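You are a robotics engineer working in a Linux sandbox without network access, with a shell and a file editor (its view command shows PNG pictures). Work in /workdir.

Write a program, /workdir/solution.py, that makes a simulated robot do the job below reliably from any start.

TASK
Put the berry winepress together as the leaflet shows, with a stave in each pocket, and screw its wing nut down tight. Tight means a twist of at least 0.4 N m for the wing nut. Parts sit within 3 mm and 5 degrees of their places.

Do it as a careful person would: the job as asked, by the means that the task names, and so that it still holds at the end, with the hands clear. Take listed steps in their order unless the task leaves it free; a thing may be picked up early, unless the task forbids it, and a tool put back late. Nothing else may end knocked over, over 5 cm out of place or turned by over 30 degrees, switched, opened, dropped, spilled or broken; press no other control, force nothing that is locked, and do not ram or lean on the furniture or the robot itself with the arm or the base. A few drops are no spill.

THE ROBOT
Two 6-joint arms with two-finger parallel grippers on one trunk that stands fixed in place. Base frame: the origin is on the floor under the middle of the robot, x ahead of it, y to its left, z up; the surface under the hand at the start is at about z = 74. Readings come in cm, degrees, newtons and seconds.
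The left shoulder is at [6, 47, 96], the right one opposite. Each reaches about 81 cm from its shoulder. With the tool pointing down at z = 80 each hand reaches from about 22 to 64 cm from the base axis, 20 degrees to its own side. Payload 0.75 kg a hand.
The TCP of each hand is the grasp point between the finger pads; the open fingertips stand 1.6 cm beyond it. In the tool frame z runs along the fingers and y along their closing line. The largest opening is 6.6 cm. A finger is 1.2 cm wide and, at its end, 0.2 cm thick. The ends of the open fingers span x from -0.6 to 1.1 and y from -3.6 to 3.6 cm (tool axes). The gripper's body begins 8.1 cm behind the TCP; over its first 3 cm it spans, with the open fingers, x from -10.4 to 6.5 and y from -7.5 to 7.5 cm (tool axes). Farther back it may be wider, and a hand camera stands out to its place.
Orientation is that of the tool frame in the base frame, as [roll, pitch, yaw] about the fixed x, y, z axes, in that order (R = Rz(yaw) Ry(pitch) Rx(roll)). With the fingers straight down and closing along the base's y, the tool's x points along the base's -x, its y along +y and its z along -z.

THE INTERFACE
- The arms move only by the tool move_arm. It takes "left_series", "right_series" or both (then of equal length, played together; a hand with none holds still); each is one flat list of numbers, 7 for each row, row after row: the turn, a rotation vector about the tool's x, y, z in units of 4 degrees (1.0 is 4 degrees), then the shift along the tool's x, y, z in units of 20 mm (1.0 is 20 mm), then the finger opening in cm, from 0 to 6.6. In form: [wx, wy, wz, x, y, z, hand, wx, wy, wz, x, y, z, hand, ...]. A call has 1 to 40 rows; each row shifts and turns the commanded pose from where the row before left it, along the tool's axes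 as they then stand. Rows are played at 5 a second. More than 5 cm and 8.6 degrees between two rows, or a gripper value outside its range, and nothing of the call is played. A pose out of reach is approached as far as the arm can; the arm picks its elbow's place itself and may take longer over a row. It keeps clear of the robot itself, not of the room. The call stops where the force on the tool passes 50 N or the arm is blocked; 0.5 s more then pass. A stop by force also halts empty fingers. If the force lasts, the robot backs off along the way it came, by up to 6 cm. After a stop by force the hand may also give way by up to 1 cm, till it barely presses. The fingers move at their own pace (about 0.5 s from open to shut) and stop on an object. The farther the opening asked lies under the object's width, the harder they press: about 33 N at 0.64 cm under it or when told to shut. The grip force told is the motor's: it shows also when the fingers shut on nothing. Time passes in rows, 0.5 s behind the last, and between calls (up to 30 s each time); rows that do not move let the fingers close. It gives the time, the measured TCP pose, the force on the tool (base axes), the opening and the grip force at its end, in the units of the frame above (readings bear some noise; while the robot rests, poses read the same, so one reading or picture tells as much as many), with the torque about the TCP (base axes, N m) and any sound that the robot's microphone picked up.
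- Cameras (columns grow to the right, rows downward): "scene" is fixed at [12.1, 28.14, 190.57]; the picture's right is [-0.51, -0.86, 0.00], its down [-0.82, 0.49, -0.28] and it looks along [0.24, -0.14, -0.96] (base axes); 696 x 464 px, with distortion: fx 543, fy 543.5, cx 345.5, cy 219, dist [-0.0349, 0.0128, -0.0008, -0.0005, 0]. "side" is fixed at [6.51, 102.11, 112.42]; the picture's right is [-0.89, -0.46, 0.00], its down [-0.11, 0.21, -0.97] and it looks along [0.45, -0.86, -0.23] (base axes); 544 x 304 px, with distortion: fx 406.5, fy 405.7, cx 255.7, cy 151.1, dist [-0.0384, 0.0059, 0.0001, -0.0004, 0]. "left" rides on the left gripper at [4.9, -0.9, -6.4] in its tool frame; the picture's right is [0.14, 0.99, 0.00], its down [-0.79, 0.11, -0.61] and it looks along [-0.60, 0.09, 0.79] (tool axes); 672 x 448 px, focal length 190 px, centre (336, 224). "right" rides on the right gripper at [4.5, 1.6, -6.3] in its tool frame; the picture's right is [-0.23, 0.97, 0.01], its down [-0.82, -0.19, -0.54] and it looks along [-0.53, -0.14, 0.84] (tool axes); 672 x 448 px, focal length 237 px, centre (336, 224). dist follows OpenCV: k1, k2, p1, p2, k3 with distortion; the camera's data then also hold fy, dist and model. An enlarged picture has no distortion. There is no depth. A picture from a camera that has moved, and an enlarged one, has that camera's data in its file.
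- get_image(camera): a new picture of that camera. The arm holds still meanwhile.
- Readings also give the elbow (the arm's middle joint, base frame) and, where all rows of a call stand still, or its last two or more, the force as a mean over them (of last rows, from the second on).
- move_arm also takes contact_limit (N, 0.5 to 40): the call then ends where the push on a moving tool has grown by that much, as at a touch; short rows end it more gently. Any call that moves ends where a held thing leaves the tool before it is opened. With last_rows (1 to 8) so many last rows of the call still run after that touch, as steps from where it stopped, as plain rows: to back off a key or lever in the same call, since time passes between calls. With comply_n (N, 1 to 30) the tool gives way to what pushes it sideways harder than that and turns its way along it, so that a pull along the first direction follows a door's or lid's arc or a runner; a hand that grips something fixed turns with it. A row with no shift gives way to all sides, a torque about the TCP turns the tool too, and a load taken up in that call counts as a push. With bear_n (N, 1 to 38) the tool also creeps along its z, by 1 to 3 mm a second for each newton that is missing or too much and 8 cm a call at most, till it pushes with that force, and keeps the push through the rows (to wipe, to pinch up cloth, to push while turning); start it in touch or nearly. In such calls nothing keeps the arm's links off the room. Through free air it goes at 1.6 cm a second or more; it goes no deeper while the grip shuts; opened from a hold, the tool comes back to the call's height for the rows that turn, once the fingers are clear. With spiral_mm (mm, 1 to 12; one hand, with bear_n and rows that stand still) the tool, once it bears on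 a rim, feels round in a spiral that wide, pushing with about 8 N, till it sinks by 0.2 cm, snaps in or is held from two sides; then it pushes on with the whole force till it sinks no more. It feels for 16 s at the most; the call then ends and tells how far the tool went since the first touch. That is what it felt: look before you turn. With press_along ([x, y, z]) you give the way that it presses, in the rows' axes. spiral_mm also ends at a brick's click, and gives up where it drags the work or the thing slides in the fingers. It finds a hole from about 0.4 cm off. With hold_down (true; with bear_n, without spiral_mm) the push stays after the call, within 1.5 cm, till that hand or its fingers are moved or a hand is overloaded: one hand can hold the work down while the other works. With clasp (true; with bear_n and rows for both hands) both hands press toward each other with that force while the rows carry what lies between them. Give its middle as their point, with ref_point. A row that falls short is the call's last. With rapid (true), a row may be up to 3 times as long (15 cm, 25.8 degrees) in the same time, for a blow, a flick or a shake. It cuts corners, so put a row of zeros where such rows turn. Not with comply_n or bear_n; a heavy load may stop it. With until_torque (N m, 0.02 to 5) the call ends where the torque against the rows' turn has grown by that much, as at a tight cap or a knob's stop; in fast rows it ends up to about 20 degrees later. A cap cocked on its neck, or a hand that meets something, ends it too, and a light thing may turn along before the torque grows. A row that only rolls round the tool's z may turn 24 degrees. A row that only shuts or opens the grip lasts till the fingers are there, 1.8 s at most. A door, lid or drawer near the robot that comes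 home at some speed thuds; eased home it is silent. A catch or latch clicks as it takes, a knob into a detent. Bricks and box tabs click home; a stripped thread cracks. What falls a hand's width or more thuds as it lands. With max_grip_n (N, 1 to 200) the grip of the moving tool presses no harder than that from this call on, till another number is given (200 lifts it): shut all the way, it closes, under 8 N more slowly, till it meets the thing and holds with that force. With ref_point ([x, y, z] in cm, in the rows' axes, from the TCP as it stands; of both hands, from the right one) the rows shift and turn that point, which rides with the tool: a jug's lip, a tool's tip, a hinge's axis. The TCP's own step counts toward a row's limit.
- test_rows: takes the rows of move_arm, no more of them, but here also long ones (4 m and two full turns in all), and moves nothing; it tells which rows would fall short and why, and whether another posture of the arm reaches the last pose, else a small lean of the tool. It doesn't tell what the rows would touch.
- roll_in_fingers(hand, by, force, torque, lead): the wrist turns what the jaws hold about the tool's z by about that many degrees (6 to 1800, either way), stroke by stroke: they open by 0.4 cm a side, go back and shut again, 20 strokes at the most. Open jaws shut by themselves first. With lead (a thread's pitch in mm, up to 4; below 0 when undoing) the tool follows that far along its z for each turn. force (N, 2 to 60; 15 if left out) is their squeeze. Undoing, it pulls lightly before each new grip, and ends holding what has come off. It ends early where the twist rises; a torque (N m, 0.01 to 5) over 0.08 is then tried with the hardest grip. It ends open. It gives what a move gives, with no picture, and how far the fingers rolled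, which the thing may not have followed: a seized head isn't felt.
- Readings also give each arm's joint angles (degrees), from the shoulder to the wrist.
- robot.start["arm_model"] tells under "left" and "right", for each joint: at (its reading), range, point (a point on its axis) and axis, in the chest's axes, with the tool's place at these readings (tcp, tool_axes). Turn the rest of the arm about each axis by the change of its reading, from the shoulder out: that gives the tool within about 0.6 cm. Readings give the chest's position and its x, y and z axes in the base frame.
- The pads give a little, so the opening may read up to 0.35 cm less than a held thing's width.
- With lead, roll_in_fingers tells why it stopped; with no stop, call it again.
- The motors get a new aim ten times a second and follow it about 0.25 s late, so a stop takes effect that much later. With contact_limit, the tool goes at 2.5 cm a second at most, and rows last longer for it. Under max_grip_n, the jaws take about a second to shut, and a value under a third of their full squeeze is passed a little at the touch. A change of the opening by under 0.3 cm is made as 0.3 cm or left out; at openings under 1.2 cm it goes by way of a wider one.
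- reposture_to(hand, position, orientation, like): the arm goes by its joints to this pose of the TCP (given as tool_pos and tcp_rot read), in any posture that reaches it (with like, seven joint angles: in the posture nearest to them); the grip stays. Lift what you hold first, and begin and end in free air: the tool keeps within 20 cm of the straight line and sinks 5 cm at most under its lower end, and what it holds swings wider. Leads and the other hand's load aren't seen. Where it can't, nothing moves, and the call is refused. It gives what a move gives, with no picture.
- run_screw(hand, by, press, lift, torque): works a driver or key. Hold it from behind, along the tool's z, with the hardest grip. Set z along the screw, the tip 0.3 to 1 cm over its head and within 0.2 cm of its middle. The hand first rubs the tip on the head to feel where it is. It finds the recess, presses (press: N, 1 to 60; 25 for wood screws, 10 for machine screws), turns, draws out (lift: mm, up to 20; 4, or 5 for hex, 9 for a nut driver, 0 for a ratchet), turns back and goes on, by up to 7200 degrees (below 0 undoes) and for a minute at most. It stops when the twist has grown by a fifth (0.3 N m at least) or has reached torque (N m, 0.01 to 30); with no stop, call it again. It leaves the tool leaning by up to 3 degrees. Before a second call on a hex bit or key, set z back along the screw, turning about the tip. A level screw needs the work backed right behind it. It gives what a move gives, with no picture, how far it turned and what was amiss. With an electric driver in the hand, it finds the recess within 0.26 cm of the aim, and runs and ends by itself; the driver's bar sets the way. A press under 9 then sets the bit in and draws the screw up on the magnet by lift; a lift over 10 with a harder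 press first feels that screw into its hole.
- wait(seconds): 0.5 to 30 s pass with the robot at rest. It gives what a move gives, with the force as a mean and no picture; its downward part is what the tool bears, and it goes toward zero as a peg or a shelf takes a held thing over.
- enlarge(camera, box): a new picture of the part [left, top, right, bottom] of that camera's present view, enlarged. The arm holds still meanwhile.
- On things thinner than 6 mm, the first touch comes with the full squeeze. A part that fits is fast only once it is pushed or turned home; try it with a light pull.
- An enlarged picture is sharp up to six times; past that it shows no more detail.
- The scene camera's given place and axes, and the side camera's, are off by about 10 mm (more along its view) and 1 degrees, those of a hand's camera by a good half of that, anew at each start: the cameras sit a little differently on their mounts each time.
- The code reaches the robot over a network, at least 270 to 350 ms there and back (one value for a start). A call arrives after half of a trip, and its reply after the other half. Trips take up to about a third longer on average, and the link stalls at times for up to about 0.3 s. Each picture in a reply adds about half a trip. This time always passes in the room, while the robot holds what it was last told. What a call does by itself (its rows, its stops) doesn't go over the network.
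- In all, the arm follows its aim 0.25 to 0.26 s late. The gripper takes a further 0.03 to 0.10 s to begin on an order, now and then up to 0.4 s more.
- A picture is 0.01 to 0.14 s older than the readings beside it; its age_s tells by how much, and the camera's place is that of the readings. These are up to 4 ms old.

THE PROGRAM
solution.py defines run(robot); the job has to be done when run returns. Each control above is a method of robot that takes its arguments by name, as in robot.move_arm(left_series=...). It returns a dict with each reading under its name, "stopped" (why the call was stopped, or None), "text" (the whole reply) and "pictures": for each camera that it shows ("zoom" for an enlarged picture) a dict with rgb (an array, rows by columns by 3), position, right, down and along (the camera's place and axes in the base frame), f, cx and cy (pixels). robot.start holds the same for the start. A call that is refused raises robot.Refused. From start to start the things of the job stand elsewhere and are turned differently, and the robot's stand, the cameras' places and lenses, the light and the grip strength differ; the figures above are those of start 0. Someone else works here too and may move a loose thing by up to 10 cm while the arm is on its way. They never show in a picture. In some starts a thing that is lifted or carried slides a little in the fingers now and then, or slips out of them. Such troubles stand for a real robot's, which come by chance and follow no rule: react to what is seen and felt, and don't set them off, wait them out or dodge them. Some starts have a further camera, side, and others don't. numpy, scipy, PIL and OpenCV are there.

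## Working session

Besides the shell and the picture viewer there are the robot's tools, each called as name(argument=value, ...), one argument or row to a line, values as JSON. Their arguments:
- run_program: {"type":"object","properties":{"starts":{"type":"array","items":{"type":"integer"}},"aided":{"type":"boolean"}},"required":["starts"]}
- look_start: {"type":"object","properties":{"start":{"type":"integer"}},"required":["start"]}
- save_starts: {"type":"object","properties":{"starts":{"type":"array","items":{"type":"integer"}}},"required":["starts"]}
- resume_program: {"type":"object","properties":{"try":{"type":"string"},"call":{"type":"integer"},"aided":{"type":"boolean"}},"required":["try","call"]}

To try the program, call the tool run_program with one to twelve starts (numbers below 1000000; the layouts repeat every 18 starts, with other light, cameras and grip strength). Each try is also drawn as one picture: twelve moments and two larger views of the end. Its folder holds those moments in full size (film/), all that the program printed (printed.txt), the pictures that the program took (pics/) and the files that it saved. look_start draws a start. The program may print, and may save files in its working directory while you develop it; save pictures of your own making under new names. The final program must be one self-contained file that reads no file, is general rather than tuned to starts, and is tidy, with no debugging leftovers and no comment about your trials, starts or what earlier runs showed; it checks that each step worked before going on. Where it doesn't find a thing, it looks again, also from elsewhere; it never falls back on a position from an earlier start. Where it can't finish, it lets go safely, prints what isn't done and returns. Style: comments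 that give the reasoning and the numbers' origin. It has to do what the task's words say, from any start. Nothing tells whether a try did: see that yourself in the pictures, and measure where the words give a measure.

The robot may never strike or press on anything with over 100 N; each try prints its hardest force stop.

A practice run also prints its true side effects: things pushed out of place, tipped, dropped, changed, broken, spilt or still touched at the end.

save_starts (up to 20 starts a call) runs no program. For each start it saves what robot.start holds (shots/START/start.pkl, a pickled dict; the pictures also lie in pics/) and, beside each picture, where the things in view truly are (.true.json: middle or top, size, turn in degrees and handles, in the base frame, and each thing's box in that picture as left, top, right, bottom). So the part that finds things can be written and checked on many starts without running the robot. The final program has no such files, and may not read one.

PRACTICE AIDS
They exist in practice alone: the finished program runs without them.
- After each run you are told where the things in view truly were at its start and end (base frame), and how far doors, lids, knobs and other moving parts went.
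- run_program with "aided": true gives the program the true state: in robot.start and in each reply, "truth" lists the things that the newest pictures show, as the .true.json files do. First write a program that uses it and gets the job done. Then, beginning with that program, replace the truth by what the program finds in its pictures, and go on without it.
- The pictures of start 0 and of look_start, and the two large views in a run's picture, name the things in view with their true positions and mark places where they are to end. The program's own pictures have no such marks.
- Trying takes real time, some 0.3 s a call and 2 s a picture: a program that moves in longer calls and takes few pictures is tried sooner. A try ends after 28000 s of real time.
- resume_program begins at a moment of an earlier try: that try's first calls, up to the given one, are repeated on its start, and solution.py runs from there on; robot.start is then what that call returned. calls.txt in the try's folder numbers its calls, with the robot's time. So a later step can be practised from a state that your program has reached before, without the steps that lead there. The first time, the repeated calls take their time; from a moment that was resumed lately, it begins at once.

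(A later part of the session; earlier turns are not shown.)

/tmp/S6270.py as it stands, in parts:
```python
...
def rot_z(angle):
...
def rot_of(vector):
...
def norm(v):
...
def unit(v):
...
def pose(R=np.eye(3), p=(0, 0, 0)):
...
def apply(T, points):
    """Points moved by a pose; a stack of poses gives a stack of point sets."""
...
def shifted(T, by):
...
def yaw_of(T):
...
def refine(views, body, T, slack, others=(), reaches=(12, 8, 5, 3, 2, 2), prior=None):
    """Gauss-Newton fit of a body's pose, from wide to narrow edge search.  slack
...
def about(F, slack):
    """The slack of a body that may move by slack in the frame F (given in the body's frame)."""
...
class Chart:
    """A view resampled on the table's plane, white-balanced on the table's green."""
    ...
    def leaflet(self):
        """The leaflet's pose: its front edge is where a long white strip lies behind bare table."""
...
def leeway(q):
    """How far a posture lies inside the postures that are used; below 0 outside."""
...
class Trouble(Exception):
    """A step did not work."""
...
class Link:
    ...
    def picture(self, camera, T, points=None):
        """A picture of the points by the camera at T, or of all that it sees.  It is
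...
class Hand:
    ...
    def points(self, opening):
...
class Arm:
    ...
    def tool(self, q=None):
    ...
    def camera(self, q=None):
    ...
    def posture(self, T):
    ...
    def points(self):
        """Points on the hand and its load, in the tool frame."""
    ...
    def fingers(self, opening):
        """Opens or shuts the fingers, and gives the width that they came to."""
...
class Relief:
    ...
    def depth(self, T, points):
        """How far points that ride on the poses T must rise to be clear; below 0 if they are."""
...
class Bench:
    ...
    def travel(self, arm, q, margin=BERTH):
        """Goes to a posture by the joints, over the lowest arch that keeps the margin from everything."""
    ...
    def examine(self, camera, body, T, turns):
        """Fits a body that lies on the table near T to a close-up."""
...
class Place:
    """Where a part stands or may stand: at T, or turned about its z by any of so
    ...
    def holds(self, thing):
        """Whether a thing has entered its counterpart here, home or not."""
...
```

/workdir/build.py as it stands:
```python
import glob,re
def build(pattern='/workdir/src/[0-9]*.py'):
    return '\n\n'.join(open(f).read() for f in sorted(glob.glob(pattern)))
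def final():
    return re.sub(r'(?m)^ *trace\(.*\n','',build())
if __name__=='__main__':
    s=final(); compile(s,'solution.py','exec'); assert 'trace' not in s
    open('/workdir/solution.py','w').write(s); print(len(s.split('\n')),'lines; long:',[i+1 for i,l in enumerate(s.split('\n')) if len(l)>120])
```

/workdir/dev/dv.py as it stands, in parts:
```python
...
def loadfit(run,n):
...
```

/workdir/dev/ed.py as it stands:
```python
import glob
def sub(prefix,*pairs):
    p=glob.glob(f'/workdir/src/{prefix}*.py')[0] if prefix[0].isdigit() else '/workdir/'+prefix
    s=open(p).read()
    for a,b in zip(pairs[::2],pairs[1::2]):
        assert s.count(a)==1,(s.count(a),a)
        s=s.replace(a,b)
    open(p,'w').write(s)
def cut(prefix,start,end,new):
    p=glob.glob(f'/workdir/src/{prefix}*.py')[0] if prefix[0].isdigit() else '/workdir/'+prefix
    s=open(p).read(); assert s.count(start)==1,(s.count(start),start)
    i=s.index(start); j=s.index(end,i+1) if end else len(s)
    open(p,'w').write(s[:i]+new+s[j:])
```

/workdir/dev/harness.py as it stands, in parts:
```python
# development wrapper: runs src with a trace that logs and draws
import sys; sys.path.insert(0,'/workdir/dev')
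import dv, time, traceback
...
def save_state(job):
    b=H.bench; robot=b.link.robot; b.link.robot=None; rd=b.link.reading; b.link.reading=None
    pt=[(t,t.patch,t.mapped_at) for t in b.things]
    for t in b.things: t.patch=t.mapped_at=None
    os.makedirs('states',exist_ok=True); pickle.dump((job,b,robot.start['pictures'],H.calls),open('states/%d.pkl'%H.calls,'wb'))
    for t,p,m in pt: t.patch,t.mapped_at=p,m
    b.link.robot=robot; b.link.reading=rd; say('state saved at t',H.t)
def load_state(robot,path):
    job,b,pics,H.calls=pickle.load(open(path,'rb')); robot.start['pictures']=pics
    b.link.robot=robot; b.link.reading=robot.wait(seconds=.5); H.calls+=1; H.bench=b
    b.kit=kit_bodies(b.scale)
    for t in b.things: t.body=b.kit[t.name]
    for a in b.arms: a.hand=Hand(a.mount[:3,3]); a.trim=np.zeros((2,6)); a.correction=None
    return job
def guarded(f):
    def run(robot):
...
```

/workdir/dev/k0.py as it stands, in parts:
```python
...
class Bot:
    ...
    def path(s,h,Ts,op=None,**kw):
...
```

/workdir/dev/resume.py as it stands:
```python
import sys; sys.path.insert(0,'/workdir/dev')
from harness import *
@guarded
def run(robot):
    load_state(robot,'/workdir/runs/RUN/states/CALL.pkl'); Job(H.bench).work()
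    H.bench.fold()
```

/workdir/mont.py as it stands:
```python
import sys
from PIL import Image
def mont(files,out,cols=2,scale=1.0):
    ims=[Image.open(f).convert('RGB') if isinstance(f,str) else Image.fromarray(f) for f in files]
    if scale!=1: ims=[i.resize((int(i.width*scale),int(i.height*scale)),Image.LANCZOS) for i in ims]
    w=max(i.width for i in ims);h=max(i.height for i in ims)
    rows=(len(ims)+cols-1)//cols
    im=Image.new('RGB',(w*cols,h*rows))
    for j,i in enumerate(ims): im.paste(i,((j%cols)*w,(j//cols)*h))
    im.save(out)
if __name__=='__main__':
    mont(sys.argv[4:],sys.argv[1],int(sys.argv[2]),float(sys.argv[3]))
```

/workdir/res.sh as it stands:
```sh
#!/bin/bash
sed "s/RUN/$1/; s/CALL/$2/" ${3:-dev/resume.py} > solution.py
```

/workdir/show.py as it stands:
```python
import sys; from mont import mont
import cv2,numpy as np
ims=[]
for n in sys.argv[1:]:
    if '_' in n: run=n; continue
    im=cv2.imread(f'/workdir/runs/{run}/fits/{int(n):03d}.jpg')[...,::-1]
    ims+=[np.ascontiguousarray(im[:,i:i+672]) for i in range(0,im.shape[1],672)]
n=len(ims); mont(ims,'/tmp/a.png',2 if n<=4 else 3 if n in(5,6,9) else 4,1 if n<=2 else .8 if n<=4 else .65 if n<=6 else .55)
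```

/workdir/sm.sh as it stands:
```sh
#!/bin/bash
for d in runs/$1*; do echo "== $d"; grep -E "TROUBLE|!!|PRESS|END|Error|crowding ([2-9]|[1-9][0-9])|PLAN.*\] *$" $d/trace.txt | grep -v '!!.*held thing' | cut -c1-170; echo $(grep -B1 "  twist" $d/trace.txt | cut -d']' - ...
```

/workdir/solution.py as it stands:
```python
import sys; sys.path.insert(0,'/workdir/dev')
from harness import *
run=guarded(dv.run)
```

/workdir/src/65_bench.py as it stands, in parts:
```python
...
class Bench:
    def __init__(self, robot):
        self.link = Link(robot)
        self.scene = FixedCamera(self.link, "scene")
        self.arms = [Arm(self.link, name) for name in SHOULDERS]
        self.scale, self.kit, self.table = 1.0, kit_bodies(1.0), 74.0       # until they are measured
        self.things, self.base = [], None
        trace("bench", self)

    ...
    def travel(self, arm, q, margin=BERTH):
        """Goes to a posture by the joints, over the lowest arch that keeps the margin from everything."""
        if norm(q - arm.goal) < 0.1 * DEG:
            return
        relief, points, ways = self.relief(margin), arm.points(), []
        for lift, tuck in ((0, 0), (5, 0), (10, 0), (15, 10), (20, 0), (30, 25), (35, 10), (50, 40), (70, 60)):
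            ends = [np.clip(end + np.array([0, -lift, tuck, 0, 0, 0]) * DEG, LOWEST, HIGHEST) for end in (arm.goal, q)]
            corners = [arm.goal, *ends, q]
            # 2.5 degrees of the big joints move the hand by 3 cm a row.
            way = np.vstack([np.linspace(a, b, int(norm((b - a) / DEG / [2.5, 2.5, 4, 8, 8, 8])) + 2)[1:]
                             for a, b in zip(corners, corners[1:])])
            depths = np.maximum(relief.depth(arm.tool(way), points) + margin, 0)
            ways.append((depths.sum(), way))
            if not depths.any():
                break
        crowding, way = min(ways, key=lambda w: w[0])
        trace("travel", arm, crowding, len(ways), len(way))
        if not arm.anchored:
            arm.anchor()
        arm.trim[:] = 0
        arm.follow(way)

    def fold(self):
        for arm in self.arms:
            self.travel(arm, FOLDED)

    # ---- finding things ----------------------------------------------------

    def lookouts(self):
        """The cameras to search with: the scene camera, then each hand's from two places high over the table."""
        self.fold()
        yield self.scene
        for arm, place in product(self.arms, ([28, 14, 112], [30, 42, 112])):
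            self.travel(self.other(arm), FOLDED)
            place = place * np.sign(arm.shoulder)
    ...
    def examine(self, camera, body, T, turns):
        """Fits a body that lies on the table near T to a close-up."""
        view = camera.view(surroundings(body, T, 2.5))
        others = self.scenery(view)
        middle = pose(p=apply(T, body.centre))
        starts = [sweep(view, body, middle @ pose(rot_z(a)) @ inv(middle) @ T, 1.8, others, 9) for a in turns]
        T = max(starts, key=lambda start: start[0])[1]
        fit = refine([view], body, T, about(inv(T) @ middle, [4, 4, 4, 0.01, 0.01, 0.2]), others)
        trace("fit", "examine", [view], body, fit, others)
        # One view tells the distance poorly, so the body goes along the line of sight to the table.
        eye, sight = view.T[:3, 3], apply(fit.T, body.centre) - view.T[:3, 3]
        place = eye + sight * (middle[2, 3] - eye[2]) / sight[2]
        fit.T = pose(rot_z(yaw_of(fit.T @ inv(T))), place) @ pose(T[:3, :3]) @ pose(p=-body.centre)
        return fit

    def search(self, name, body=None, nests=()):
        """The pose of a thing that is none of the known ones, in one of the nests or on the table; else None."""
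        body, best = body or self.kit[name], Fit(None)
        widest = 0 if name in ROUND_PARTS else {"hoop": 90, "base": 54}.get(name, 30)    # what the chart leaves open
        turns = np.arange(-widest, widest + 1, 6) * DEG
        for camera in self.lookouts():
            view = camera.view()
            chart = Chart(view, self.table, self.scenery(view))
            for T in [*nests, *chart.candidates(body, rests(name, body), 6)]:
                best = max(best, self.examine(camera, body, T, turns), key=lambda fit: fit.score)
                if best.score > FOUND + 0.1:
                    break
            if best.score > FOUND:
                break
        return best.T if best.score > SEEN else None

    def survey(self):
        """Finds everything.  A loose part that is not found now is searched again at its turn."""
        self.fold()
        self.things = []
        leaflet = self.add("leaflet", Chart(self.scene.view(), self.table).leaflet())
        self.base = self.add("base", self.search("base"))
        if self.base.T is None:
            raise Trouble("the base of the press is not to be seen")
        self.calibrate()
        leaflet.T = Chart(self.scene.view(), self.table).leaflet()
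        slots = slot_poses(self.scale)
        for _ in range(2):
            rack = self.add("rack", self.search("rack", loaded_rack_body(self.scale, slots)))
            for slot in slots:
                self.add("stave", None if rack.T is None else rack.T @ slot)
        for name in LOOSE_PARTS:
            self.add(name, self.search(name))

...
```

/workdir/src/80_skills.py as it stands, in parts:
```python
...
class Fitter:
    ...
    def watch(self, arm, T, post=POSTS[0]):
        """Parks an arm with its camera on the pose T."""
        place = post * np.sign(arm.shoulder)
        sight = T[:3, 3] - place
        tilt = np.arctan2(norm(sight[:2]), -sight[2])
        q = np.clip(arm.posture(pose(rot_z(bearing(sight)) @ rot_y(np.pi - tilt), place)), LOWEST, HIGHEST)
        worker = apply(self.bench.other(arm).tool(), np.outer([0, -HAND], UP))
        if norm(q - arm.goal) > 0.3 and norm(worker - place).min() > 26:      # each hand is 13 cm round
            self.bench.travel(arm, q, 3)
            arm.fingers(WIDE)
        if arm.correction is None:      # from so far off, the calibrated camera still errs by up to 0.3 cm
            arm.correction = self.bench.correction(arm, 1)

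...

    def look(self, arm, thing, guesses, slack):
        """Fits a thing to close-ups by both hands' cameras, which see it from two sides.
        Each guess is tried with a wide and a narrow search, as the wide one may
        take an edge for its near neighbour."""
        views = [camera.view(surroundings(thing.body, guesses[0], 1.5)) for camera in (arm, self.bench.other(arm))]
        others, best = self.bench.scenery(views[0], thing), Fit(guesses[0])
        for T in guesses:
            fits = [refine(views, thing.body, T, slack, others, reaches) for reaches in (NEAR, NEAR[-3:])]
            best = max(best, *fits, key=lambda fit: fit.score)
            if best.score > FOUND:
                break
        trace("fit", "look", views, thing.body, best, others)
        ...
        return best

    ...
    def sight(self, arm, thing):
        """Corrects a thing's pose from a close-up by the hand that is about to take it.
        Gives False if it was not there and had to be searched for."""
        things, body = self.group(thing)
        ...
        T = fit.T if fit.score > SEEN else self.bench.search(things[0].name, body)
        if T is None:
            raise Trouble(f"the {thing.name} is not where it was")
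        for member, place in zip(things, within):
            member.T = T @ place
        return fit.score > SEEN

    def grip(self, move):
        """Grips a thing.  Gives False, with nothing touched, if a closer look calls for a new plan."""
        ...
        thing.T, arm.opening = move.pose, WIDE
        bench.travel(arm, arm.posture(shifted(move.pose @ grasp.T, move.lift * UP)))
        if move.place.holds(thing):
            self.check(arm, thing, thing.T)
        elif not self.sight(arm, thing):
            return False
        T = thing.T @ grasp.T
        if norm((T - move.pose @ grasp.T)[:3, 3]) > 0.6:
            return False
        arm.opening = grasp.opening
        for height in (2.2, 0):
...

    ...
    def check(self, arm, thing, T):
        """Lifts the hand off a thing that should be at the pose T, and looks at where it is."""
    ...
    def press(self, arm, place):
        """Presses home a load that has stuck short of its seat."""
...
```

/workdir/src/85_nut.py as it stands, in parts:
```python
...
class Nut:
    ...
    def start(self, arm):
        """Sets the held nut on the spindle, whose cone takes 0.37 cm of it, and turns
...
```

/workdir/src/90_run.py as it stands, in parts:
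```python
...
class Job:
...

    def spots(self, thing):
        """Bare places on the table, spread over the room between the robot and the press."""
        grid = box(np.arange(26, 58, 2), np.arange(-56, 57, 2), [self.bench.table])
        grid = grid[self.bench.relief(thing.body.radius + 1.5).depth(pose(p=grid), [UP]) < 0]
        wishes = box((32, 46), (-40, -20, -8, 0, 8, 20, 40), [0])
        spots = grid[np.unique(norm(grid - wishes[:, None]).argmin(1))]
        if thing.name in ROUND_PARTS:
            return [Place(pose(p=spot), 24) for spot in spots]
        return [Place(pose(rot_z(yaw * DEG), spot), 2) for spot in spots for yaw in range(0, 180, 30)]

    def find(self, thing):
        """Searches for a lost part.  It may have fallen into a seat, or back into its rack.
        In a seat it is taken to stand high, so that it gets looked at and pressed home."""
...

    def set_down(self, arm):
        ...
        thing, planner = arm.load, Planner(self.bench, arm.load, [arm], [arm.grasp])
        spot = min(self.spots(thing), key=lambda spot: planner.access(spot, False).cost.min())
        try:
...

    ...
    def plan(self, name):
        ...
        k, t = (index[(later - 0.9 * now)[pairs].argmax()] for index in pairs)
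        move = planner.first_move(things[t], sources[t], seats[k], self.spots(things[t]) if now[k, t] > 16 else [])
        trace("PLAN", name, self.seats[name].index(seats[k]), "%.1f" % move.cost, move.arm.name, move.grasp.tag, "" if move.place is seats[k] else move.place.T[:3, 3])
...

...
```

```bash
cd /workdir && grep -A2 calibrated runs/035_start28/trace.txt | cut -c1-170; grep -E "calib base" runs/035_start28/trace.txt | awk '{printf "%s ",$6}'; echo; grep -E "^\[(1[2-9][0-9]|2[0-3][0-9])\]" runs/035_start28/trace.txt | grep -v "settle\|state" | cut -c1-130; grep -E "^\[" runs/035_start31/trace.txt | grep -v "settle\|state" | tail -9 | cut -c1-130
```

```text
[67] calibrated [54.   -1.67 74.94] yaw 50.9 scale 0.9483 left 1.10 n 21
[67]     [-0.74  0.03 -0.06 -0.36  1.58 -2.03] [ 0.26 -0.44  0.24] [ 0.18  0.72 -0.08] [ 0.02  1.27 -0.12] [-0.1   0.17 -0.18]
[67]     [1.02 0.26 0.15 1.29 0.29 0.54] [-0.48 -0.04  0.44] [ 0.03 -0.42  0.02] [-0.02 -1.27  0.12] [ 0.25 -0.23  0.26]
0.48 0.47 0.45 0.40 0.52 0.41 0.53 0.47 0.47 0.50 0.55 0.53 0.59 0.49 0.49 0.51 0.46 0.48 0.53 0.53 0.49 0.50 0.50 0.49 
[121]   fit 46 look drain disc 0.82 288 [53.97 -1.65 80.33] yaw 65.9 lean 0.4 sd [0.04 0.04 0.04]
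[121]   sits [ 0.01  0.03  0.06 -0.4   0.07 -0.  ]
[121] PLAN stave 8 9.4 right (0, 63, 0, 0.9, 0) 
[123]   fit 47 take ? 0.87 207 [34.76 21.89 74.95] yaw 85.5 lean 0.1 sd [0.14 0.06 0.08]
[123]   moved by [-0.73  1.18  0.   -0.    0.    0.04]
[123] PLAN stave 8 9.0 right (0, 63, 0, 0.9, 0) 
[125]   fit 48 take ? 0.85 213 [34.75 21.86 74.97] yaw 85.5 lean 0.1 sd [0.13 0.06 0.08]
[125]   moved by [-0.03  0.01  0.02  0.    0.   -0.  ]
[131]   gripped 0.73 0.85 [-0.03 -0.01 -0.03]
[136]   fit 49 look stave 0.88 152 [58.76 -2.   86.7 ] yaw 87.5 lean 1.2 sd [0.06 0.04 0.04]
[136]   slid [-0.    0.09 -0.14 -0.28 -0.21 -0.49] 0.88 [0.06 0.04 0.04]
[136]   over place: lift 8.0 fall 0.00
[141]   fit 50 look stave 0.73 154 [58.67 -2.01 80.61] yaw 86.5 lean 0.4 sd [0.06 0.04 0.04]
[141]   slid [-0.01 -0.   -0.01  0.26  0.23  0.28] 0.73 [0.06 0.04 0.04]
[142]   down 0.98 [0.27 0.2  2.18] [-16.2, -8.3, 7.6]
[145]   fit 51 look stave 0.87 152 [58.87 -1.96 80.54] yaw 86.8 lean 1.0 sd [0.07 0.04 0.04]
[145]   slid [-0.01 -0.01  0.01 -0.01  0.86  0.17] 0.87 [0.07 0.04 0.04]
[149]   fit 52 look stave 0.82 153 [58.72 -1.95 80.55] yaw 86.7 lean 0.4 sd [0.08 0.04 0.04]
[149]   slid [-0.   -0.01  0.02 -0.   -0.44  0.  ] 0.82 [0.08 0.04 0.04]
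[150]   down 0.98 [0.25 0.18 2.21] [-17.3, -9.9, 8.1]
[153]   fit 53 look stave 0.82 154 [58.75 -1.93 80.41] yaw 86.6 lean 0.2 sd [0.07 0.04 0.04]
[153]   slid [0.01 0.03 0.01 0.08 0.43 0.23] 0.82 [0.07 0.04 0.04]
[157]   fit 54 look stave 0.84 153 [58.67 -1.9  80.68] yaw 87.0 lean 0.1 sd [0.07 0.04 0.04]
[157]   slid [-0.02 -0.03  0.01 -0.09  0.12 -0.13] 0.84 [0.07 0.04 0.04]
[158]   down 0.98 [0.3  0.22 2.2 ] [-1.1, -1.8, 7.9]
[161]   fit 55 look stave 0.75 154 [58.82 -1.92 80.39] yaw 87.0 lean 0.9 sd [0.07 0.04 0.04]
[161]   slid [ 0.03  0.02 -0.05 -0.13 -0.83 -0.18] 0.75 [0.07 0.04 0.04]
[165]   fit 56 look stave 0.77 152 [58.7  -1.87 80.68] yaw 86.8 lean 0.1 sd [0.07 0.04 0.04]
[165]   slid [ 0.01 -0.01  0.01  0.2   0.11  0.1 ] 0.77 [0.07 0.04 0.04]
[166]   down 0.98 [0.17 0.37 2.19] [-15.4, -8.3, 8.8]
[169]   fit 57 look stave 0.72 151 [58.59 -1.91 80.38] yaw 86.9 lean 0.4 sd [0.07 0.04 0.04]
[169]   slid [ 0.   -0.02  0.01 -0.14 -0.11 -0.03] 0.72 [0.07 0.04 0.04]
[169] TROUBLE the stave does not go in
[174]   fit 58 look stave 0.35 162 [ 47.98 -40.09  78.83] yaw 90.1 lean 0.0 sd [0.21 0.06 0.15]
[174]   slid [-0.01 -0.01 -0.04 -0.09 -0.1  -0.14] 0.35 [0.21 0.06 0.15]
[174]   over place: lift 4.0 fall 0.00
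[178]   fit 59 look stave 0.34 161 [ 47.83 -39.92  75.38] yaw 89.9 lean 0.4 sd [0.24 0.06 0.17]
[178]   slid [ 0.01  0.02  0.06 -0.05  0.11  0.12] 0.34 [0.24 0.06 0.17]
[179]   down -0.24 [0.02 0.1  0.06] [-13.3, 4.1, 9.6]
[180]   down -0.6 [0.09 0.11 0.05] [-12.9, 3.4, 13.4]
[181]   down -0.95 [0.26 0.09 0.04] [-13.8, 3.2, 17.4]
[184]   fit 60 look stave 0.36 162 [ 48.09 -39.96  74.98] yaw 90.0 lean 0.2 sd [0.25 0.06 0.18]
[184]   slid [ 0.02  0.02  0.02 -0.19  0.3   0.17] 0.36 [0.25 0.06 0.18]
[189]   fit 61 look stave 0.34 168 [ 48.09 -40.02  75.04] yaw 89.6 lean 0.6 sd [0.16 0.06 0.06]
[189]   sits [-0.02 -0.09  0.09 -0.6  -0.09 -0.39]
[190] PLAN stave 8 6.7 right (0, 63, 0, 0.9, 0) 
[192]   fit 62 take stave 0.00 0 [ 48.09 -40.02  75.04] yaw 89.6 lean 0.6 sd [1. 1. 1.]
[192]   moved by [ 0. -0.  0.  0.  0.  0.]
[197]   fit 63 examine stave 0.42 95 [ 46.55 -39.41  74.9 ] yaw 129.8 lean 0.1 sd [2.01 0.79 3.16]
[198]   fit 64 examine stave 0.34 123 [ 48.96 -46.02  74.86] yaw 17.5 lean 90.0 sd [0.05 3.34 2.08]
[199]   fit 65 examine stave 0.29 114 [38.67 24.39 76.21] yaw 83.2 lean 90.0 sd [2.85 0.39 0.17]
[200]   fit 66 examine stave 0.26 109 [38.05 19.02 75.96] yaw 83.2 lean 90.0 sd [3.   0.41 0.21]
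[201]   fit 67 examine stave 0.38 82 [37.22 12.34 76.15] yaw 83.1 lean 90.0 sd [2.77 0.38 0.34]
[202]   fit 68 examine stave 0.00 58 [48.26 -5.39 74.5 ] yaw 121.9 lean 0.0 sd [1.4  0.17 3.61]
[206]   fit 69 examine stave 0.29 85 [ 48.87 -45.74  75.46] yaw 24.9 lean 90.0 sd [0.09 2.24 3.17]
[207]   fit 70 examine stave 0.40 106 [38.89 26.53 76.73] yaw 82.8 lean 90.0 sd [0.37 0.18 0.17]
[208]   fit 71 examine stave 0.52 56 [ 46.27 -39.64  75.77] yaw -36.8 lean 0.1 sd [2.74 1.5  2.17]
[209]   fit 72 examine stave 0.40 82 [38.1  21.95 77.2 ] yaw 82.8 lean 90.0 sd [0.44 0.2  0.16]
[210]   fit 73 examine stave 0.39 80 [37.92 17.86 76.27] yaw 82.3 lean 90.0 sd [0.92 0.39 0.29]
[211]   fit 74 examine stave 0.41 70 [37.51 12.39 75.7 ] yaw 83.1 lean 90.0 sd [2.21 0.93 0.07]
[211] PLAN stave 8 9.3 right (0, 63, 0, 0.9, 0) 
[215]   fit 75 anchor base 0.41 700 [54.05 -1.5  74.72] yaw 50.9 lean 0.1 sd [0.06 0.13 0.07]
[217]   fit 76 take stave 0.00 0 [ 46.82 -40.86  74.94] yaw -36.8 lean 0.0 sd [1. 1. 1.]
[217]   moved by [ 0. -0.  0.  0. -0. -0.]
[222]   fit 77 examine stave 0.42 95 [ 46.55 -39.42  74.89] yaw 129.8 lean 0.1 sd [2.02 0.8  3.17]
[223]   fit 78 examine stave 0.34 123 [ 48.95 -46.    74.91] yaw 17.5 lean 90.0 sd [0.05 3.16 1.97]
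[224]   fit 79 examine stave 0.29 114 [38.69 24.39 76.13] yaw 83.2 lean 90.0 sd [3.52 0.48 0.21]
[225]   fit 80 examine stave 0.26 107 [38.03 18.74 75.88] yaw 83.2 lean 90.0 sd [3.14 0.43 0.24]
[226]   fit 81 examine stave 0.38 82 [37.21 12.35 76.21] yaw 83.1 lean 90.0 sd [3.01 0.42 0.37]
[227]   fit 82 examine stave 0.13 54 [95.52 59.14 76.23] yaw -153.7 lean 90.0 sd [3.38 0.38 2.15]
[231]   fit 83 examine stave 0.31 85 [ 48.81 -45.61  75.59] yaw 24.8 lean 90.0 sd [0.09 2.09 2.97]
[232]   fit 84 examine stave 0.40 105 [38.87 26.54 76.71] yaw 82.8 lean 90.0 sd [0.39 0.18 0.18]
[233]   fit 85 examine stave 0.98 61 [ 45.8  -38.65  75.91] yaw 87.1 lean 0.2 sd [1.82 0.94 1.45]
[233] PLAN stave 8 6.7 right (0, 63, 0, 0.9, 0) 
[237]   fit 86 anchor base 0.42 700 [54.05 -1.52 74.71] yaw 50.9 lean 0.1 sd [0.06 0.13 0.07]
[1251]   fit 328 take ? 0.00 0 [ 40.9  -14.83  73.3 ] yaw 87.8 lean 0.0 sd [1. 1. 1.]
[1251]   moved by [ 0.  0.  0.  0.  0. -0.]
[1256]   fit 329 examine ? 0.87 443 [ 40.92 -14.83  73.29] yaw 87.8 lean 0.2 sd [0.13 0.08 0.31]
[1256] PLAN stave 9 9.6 left (90, 48, 0, 2.5, 1) 
[1259]   fit 330 anchor base 0.59 555 [55.82  9.61 73.23] yaw 7.5 lean 0.0 sd [0.08 0.11 0.07]
[1262]   fit 331 take ? 0.00 0 [ 40.9  -14.83  73.3 ] yaw 87.8 lean 0.0 sd [1. 1. 1.]
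[1262]   moved by [ 0.  0.  0.  0.  0. -0.]
[1267]   fit 332 examine ? 0.88 443 [ 40.93 -14.85  73.24] yaw 87.7 lean 0.2 sd [0.13 0.08 0.3 ]
[1270] END t 4502.9 ['stave', 'hoop', 'pressing plate', 'spacer block', 'thrust collar', 'wing nut'] 16 [ 0.1   0.54 -0.02] ['stav
```

```bash
cd /workdir && grep -E "examine base" runs/03[45]*/trace.txt | cut -c1-130; python show.py 035_start28 1 7 8 035_start27 1
```

```text
runs/034_start22/trace.txt:[8]   fit 1 examine base 0.83 700 [54.    5.05 75.82] yaw 13.5 lean 0.7 sd [0.09 0.09 0.24]
runs/034_start24/trace.txt:[8]   fit 1 examine base 0.79 700 [45.3  15.5  72.16] yaw -2.2 lean 0.6 sd [0.1  0.05 0.23]
runs/034_start25/trace.txt:[8]   fit 1 examine base 0.86 700 [54.61 -5.11 74.84] yaw -8.9 lean 0.8 sd [0.09 0.05 0.21]
runs/034_start26/trace.txt:[8]   fit 1 examine base 0.83 700 [45.79  1.52 75.76] yaw -13.4 lean 0.6 sd [0.08 0.04 0.17]
runs/035_start27/trace.txt:[8]   fit 1 examine base 0.76 700 [ 48.54 -10.32  64.94] yaw -3.6 lean 0.4 sd [0.1  0.05 0.2 ]
runs/035_start28/trace.txt:[8]   fit 1 examine base 0.52 700 [57.17 -2.39 67.91] yaw 50.0 lean 0.4 sd [0.06 0.14 0.32]
runs/035_start28/trace.txt:[9]   fit 2 examine base 0.04 642 [73.45 69.95 74.57] yaw -53.1 lean 0.0 sd [0.11 0.71 1.25]
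runs/035_start28/trace.txt:[10]   fit 3 examine base 0.01 700 [22.19 28.73 74.16] yaw 37.4 lean 0.0 sd [0.09 0.1  1.11]
runs/035_start28/trace.txt:[11]   fit 4 examine base 0.04 700 [34.02 25.32 73.73] yaw 42.4 lean 0.0 sd [0.14 0.18 1.42]
runs/035_start28/trace.txt:[12]   fit 5 examine base 0.02 700 [20.05 -1.57 73.12] yaw -29.5 lean 0.0 sd [0.17 0.33 1.26]
runs/035_start28/trace.txt:[13]   fit 6 examine base 0.04 700 [22.86 19.5  74.67] yaw -11.6 lean 0.0 sd [0.09 0.17 1.09]
runs/035_start30/trace.txt:[8]   fit 1 examine base 0.85 700 [50.9  -2.74 66.83] yaw -6.8 lean 0.3 sd [0.1  0.05 0.3 ]
runs/035_start31/trace.txt:[8]   fit 1 examine base 0.82 700 [53.27 12.73 80.21] yaw 8.6 lean 0.3 sd [0.08 0.07 0.2 ]
runs/035_start35/trace.txt:[9]   fit 1 examine base 0.84 700 [57.5   0.99 71.44] yaw -10.0 lean 0.1 sd [0.05 0.05 0.18]
runs/035_start54/trace.txt:[9]   fit 1 examine base 0.82 700 [54.86  7.92 73.52] yaw 1.0 lean 0.0 sd [0.05 0.05 0.15]
```

View /tmp/a.png

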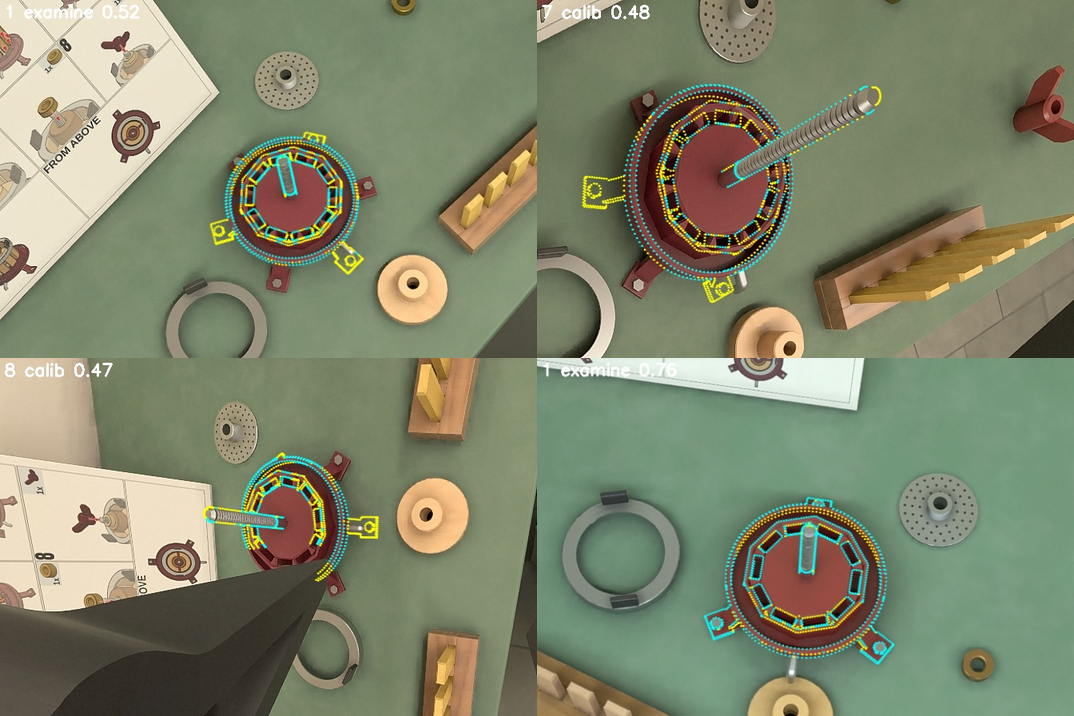

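```bash
cd /workdir && cat > /tmp/e9.py <<'EOF'
import sys; sys.path.insert(0,'/workdir/dev')
from ed import *
sub('65','''        T = max(starts, key=lambda start: start[0])[1]
        fit = refine([view], body, T, about(inv(T) @ middle, [4, 4, 4, 0.01, 0.01, 0.2]), others)
''','''        starts = [max(starts[k:k + 3], key=lambda start: start[0])[1] for k in range(0, len(starts), 3)]
        fits = [refine([view], body, S, about(inv(S) @ middle, [4, 4, 4, 0.01, 0.01, 0.2]), others) for S in starts]
        fit = max(fits, key=lambda fit: fit.score)
''','{"hoop": 90, "base": 54}','{"hoop": 90, "stave": 90, "base": 54}',
'''        widest = 0 if name in ROUND_PARTS else''','''        # The chart leaves a thing's turn open by so many degrees.
        widest = 0 if name in ROUND_PARTS else''','    # what the chart leaves open','',
'''        leaflet.T = Chart(self.scene.view(), self.table).leaflet()
''','''        self.chart = Chart(self.scene.view(), self.table)
        leaflet.T = self.chart.leaflet()
''','self.things, self.base = [], None','self.things, self.base, self.chart = [], None, None',
'''    # ---- finding things''','''    def spots(self, thing):
        """Bare places on the table for a thing, spread over the room between the robot and the press."""
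        room, places = norm(thing.body.points[:, :2]).max() + 2.5, self.chart.places
        bare = cv2.blur(self.chart.bare.astype(float), (int(2 * room / Chart.STEP),) * 2) > 0.95
        grid = places[bare & (self.relief(room).depth(pose(p=places), [UP]) < 0)]
        wishes = box((32, 46), (-40, -20, -8, 0, 8, 20, 40), [self.table])
        spots = grid[np.unique(norm(grid - wishes[:, None]).argmin(1))]
        if thing.name in ROUND_PARTS:
            return [Place(pose(p=spot), 24) for spot in spots]
        return [Place(pose(rot_z(yaw * DEG), spot), 2) for spot in spots for yaw in range(0, 180, 30)]

    # ---- finding things''')
cut('90','    def spots(self','    def find','')
sub('90','min(self.spots(thing)','min(self.bench.spots(thing)','self.spots(things[t])','bench.spots(things[t])')
sub('80','''    def look(self''','''    def peer(self, arm, T, thing):
        """Goes to the tool pose T or, where the camera of a leaning hand would look past the
        thing, as far back from there and dipped as brings it into the picture."""
        ahead, relief = unit(T[:3, 2] * [1, 1, 0]), self.bench.relief(BERTH)
        q = arm.posture(T)
        for back in range(2, 16, 2):
            _, down, along = apply(inv(arm.camera(q)) @ thing.T, thing.body.centre)
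            V = pose(rot_of(np.cross(UP, ahead) * 2 * back * DEG) @ T[:3, :3], T[:3, 3] - back * ahead)
            farther = arm.posture(shifted(V, max(relief.depth(V, arm.points()) + BERTH, 0) * UP))
            if -down < 0.7 * along or leeway(farther) < 0:      # the pictures end at 0.95 or more
                break
            q = farther
        self.bench.travel(arm, q)

    def look(self''','''        """Corrects a thing's pose from a close-up by the hand that is about to take it.
        Gives False if it was not there and had to be searched for."""''','''        """Corrects a thing's pose from a close-up by the hand that is about to take it."""''',
'''        if T is None:
            raise Trouble(f"the {thing.name} is not where it was")
        for member, place in zip(things, within):
            member.T = T @ place
        return fit.score > SEEN
''','''        for member, place in zip(things, within):
            member.T = None if T is None else T @ place
        if T is not fit.T:
            raise Trouble(f"the {thing.name} was no longer in its place")
''','''        bench.travel(arm, arm.posture(shifted(move.pose @ grasp.T, move.lift * UP)))
        if move.place.holds(thing):
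            self.check(arm, thing, thing.T)
        elif not self.sight(arm, thing):
            return False
''','''        self.peer(arm, shifted(move.pose @ grasp.T, move.lift * UP), thing)
        if move.place.holds(thing):
            self.check(arm, thing, thing.T)
        else:
            self.sight(arm, thing)
''','''        if norm((T - move.pose @ grasp.T)[:3, 3]) > 0.6:
            return False
''','''        if norm((T - move.pose @ grasp.T)[:3, 3]) > 0.6 or move.place.has(thing):
            return False
        bench.travel(arm, arm.posture(shifted(T, move.lift * UP)))
''','''        arm.fingers(WIDE)
        thing.T = None ''','''        arm.fingers(WIDE)
        self.peer(arm, arm.tool(arm.goal), thing)
        thing.T = None ''')
sub('65','if norm(q - arm.goal) < 0.1 * DEG:','if norm(q - arm.goal) < 0.1 * DEG:')
sub('dev/harness.py','''    return job
def guarded''','''    if not hasattr(b,'chart'): b.chart=Chart(b.scene.view(),b.table)
    return job
def guarded''','''    os.makedirs('states',exist_ok=True);''','''    if getattr(b,'chart',None): b.chart.rgb=b.chart.looks=None
    os.makedirs('states',exist_ok=True);''')
EOF
python /tmp/e9.py; cat > /tmp/t.py <<'EOF'
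import sys; sys.path.insert(0,'/workdir/dev')
from dv import *
import glob,time
for run in ['035_start28','035_start27','035_start30','035_start31']:
    d=loadfit(run,1); v=d['views'][0]
    class C:
        def view(self,p): return v
    class B: 
        def scenery(self,v): return d['others']
    eye=v.T[:3,3]; s=d['T'][:3,3]-eye; p=eye+s*(74-eye[2])/s[2]; t=time.time()
    f=Bench.examine(B(),C(),d['body'],pose(p=p+[.4,.3,0]),np.arange(-54,55,6)*DEG); print(run,f.score,yaw_of(f.T)/DEG,time.time()-t)
EOF
python /tmp/t.py; ls runs/035_start31/states | sort -n | head -16 | tr '\n' ' '; grep PLAN runs/035_start31/trace.txt | sed -n 11,14p; du -sh runs
```

```text
035_start28 0.8557142857142858 -7.994954910270082 0.7874095439910889
035_start27 0.7557142857142857 -3.641012472633284 0.7874159812927246
035_start30 0.8471428571428572 -6.796133862335117 0.7775380611419678
035_start31 0.8142857142857143 8.564219598452505 0.7893936634063721
80.pkl 116.pkl 148.pkl 180.pkl 209.pkl 250.pkl 275.pkl 301.pkl 328.pkl 353.pkl 387.pkl 398.pkl 409.pkl 420.pkl 431.pkl 442.pkl [387] PLAN stave 9 9.6 left (90, 48, 0, 2.5, 1) 
[398] PLAN stave 9 9.6 left (90, 48, 0, 2.5, 1) 
[409] PLAN stave 9 9.6 left (90, 48, 0, 2.5, 1) 
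[420] PLAN stave 9 9.6 left (90, 48, 0, 2.5, 1) 
12G	runs
```

```bash
cd /workdir && grep -B8 -A3 "held thing left" runs/017_start1/trace.txt | cut -c1-170 | head -16; tail -12 runs/017_start1/calls.txt | tr '\n' ';'; echo; grep -c gripped runs/0[123]*/trace.txt | awk -F: '{s+=$2} END {print s}'; for r in runs/027* runs/035*; do grep slid $r/trace.txt | python -c "
import sys,re
for l in sys.stdin:
    v=[float(x) for x in re.findall(r'-?\d+\.\d*',l.split('slid')[1])][:6]
    if max(map(abs,v[:3]))>.42 or max(map(abs,v[3:]))>3.5: print('$r',l.strip())"; done; ./res.sh 035_start31 387
```

```text
[428] state saved at t 974.5
[428] PART pressing plate right (0, 33, 0, np.float64(3.5)) 2.0568202594115443 0.09876570371047536
[428]   travel left crowding 0.1 (9, 79)
[435]   fit 13 take pressing plate 0.82 228 [37.06  3.43 74.29] yaw 105.0 lean 0.0 sd [0.02 0.01 0.02]
[435]   moved by [-0.05 -0.01 -0.01 -0.   -0.   -0.  ]
[438]    settle 2 [0.1  0.03 0.02] [ 0.07 -0.03  0.03]
[438]   gripped 3.34 3.456193763288404 [0.04 0.07 0.03]
[441] state saved at t 1019.5
[442] !! move_arm stopped in row 7 (right hand): the held thing left the tool; the commanded pose is now the measured one ['stopped in row 7 (right hand): the held thing 
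[442] Traceback (most recent call last):
  File "/workdir/dev/harness.py", line 52, in run
    try: f(robot)
431 994.6 s move_arm;432 996.0 s move_arm;433 1004.8 s move_arm;434 1009.0 s move_arm;435 1009.3 s enlarge;436 1010.9 s move_arm;437 1012.9 s move_arm;438 1014.5 s move_arm;439 1016.7 s move_arm;440 1018.3 s move_arm;441 1019.5 s wait;442 1022.1 s move_arm;
218
runs/035_start27 [448]   slid [-0.09 -0.03  0.15  0.92 17.48 -0.55] 0.71 [0.04 0.04 0.03]
```

resume_program(
  try="035_start31",
  call=387,
  aided=true,
)

```text
start 31: the program ran to its end; ended at 1390 s after 250 calls; force stops 0; side effects: hb press wing nut is still touched; picture: runs/036_start31/film.png
truly, at the start (base frame, cm): stave middle [33.8, 41.5, 78.4], turned 95.0 degrees; stave middle [34.1, 37.3, 78.4], turned 95.0 degrees; stave middle [34.4, 33.1, 78.4], turned 95.0 degrees; stave middle [34.8, 28.9, 78.4], turned 95.0 degrees; stave middle [35.1, 24.6, 78.4], turned 95.0 degrees; stave middle [41.7, -6.1, 78.4], turned 89.0 degrees; stave middle [41.7, -10.3, 78.4], turned 89.0 degrees; stave middle [41.6, -14.6, 78.4], turned 90.0 degrees; stave middle [41.5, -18.8, 78.4], turned 89.0 degrees; stave middle [41.4, -23.1, 78.4], turned 89.0 degrees; drain disc middle [48.6, 58.0, 74.2], turned 16.0 degrees; pressing plate middle [36.7, 14.4, 75.2], turned 145.0 degrees; spacer block middle [67.4, -39.7, 74.7], turned 110.0 degrees; thrust collar middle [61.8, -7.9, 73.9], turned -102.0 degrees; hoop middle [57.0, 30.3, 75.2], turned -25.0 degrees; wing nut middle [51.9, -6.6, 75.1], turned -69.0 degrees
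truly, at the end (base frame, cm): stave middle [55.1, 15.5, 81.1], turned 8.0 degrees; stave middle [53.5, 5.5, 81.1], turned -28.0 degrees; stave middle [58.4, 14.9, 81.1], turned -28.0 degrees; stave middle [51.2, 7.9, 81.1], turned -64.0 degrees; stave middle [52.2, 14.0, 81.1], turned 44.0 degrees; stave middle [61.2, 9.3, 81.1], turned 80.0 degrees; stave middle [60.6, 12.5, 81.1], turned 116.0 degrees; stave middle [50.7, 11.1, 81.1], turned 80.0 degrees; stave middle [59.5, 6.5, 81.1], turned 44.0 degrees; stave middle [56.7, 5.0, 81.1], turned 8.0 degrees; drain disc middle [55.9, 10.2, 80.2], turned -96.0 degrees; pressing plate middle [55.9, 10.2, 83.0], turned -84.0 degrees; spacer block middle [55.9, 10.2, 86.3], turned -152.0 degrees; thrust collar middle [56.0, 10.2, 88.3], turned 85.0 degrees; hoop middle [55.9, 10.2, 85.9], turned -81.0 degrees; wing nut middle [55.9, 10.3, 94.7], turned -112.0 degrees
A step did not work: stopped in row 1 (left hand): the held thing left the tool; the commanded pose is now the measured one.
EXC art
    arm.line(shifted(poses[0], 2 * UP) @ inv(arm.hold))
                     ~~~~~^^^
IndexError: index 0 is out of bounds for axis 0 with size 0
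```

```bash
cd /workdir; ./sm.sh 036
```

```text
== runs/036_start31
[470] TROUBLE stopped in row 1 (left hand): the held thing left the tool; the commanded pose is now the measured one
[553] PLAN thrust collar 0 13.0 right (0, 33, 0, 3.4, 0) [32.8 -0.  73.3]
IndexError: index 0 is out of bounds for axis 0 with size 0
n=0
```

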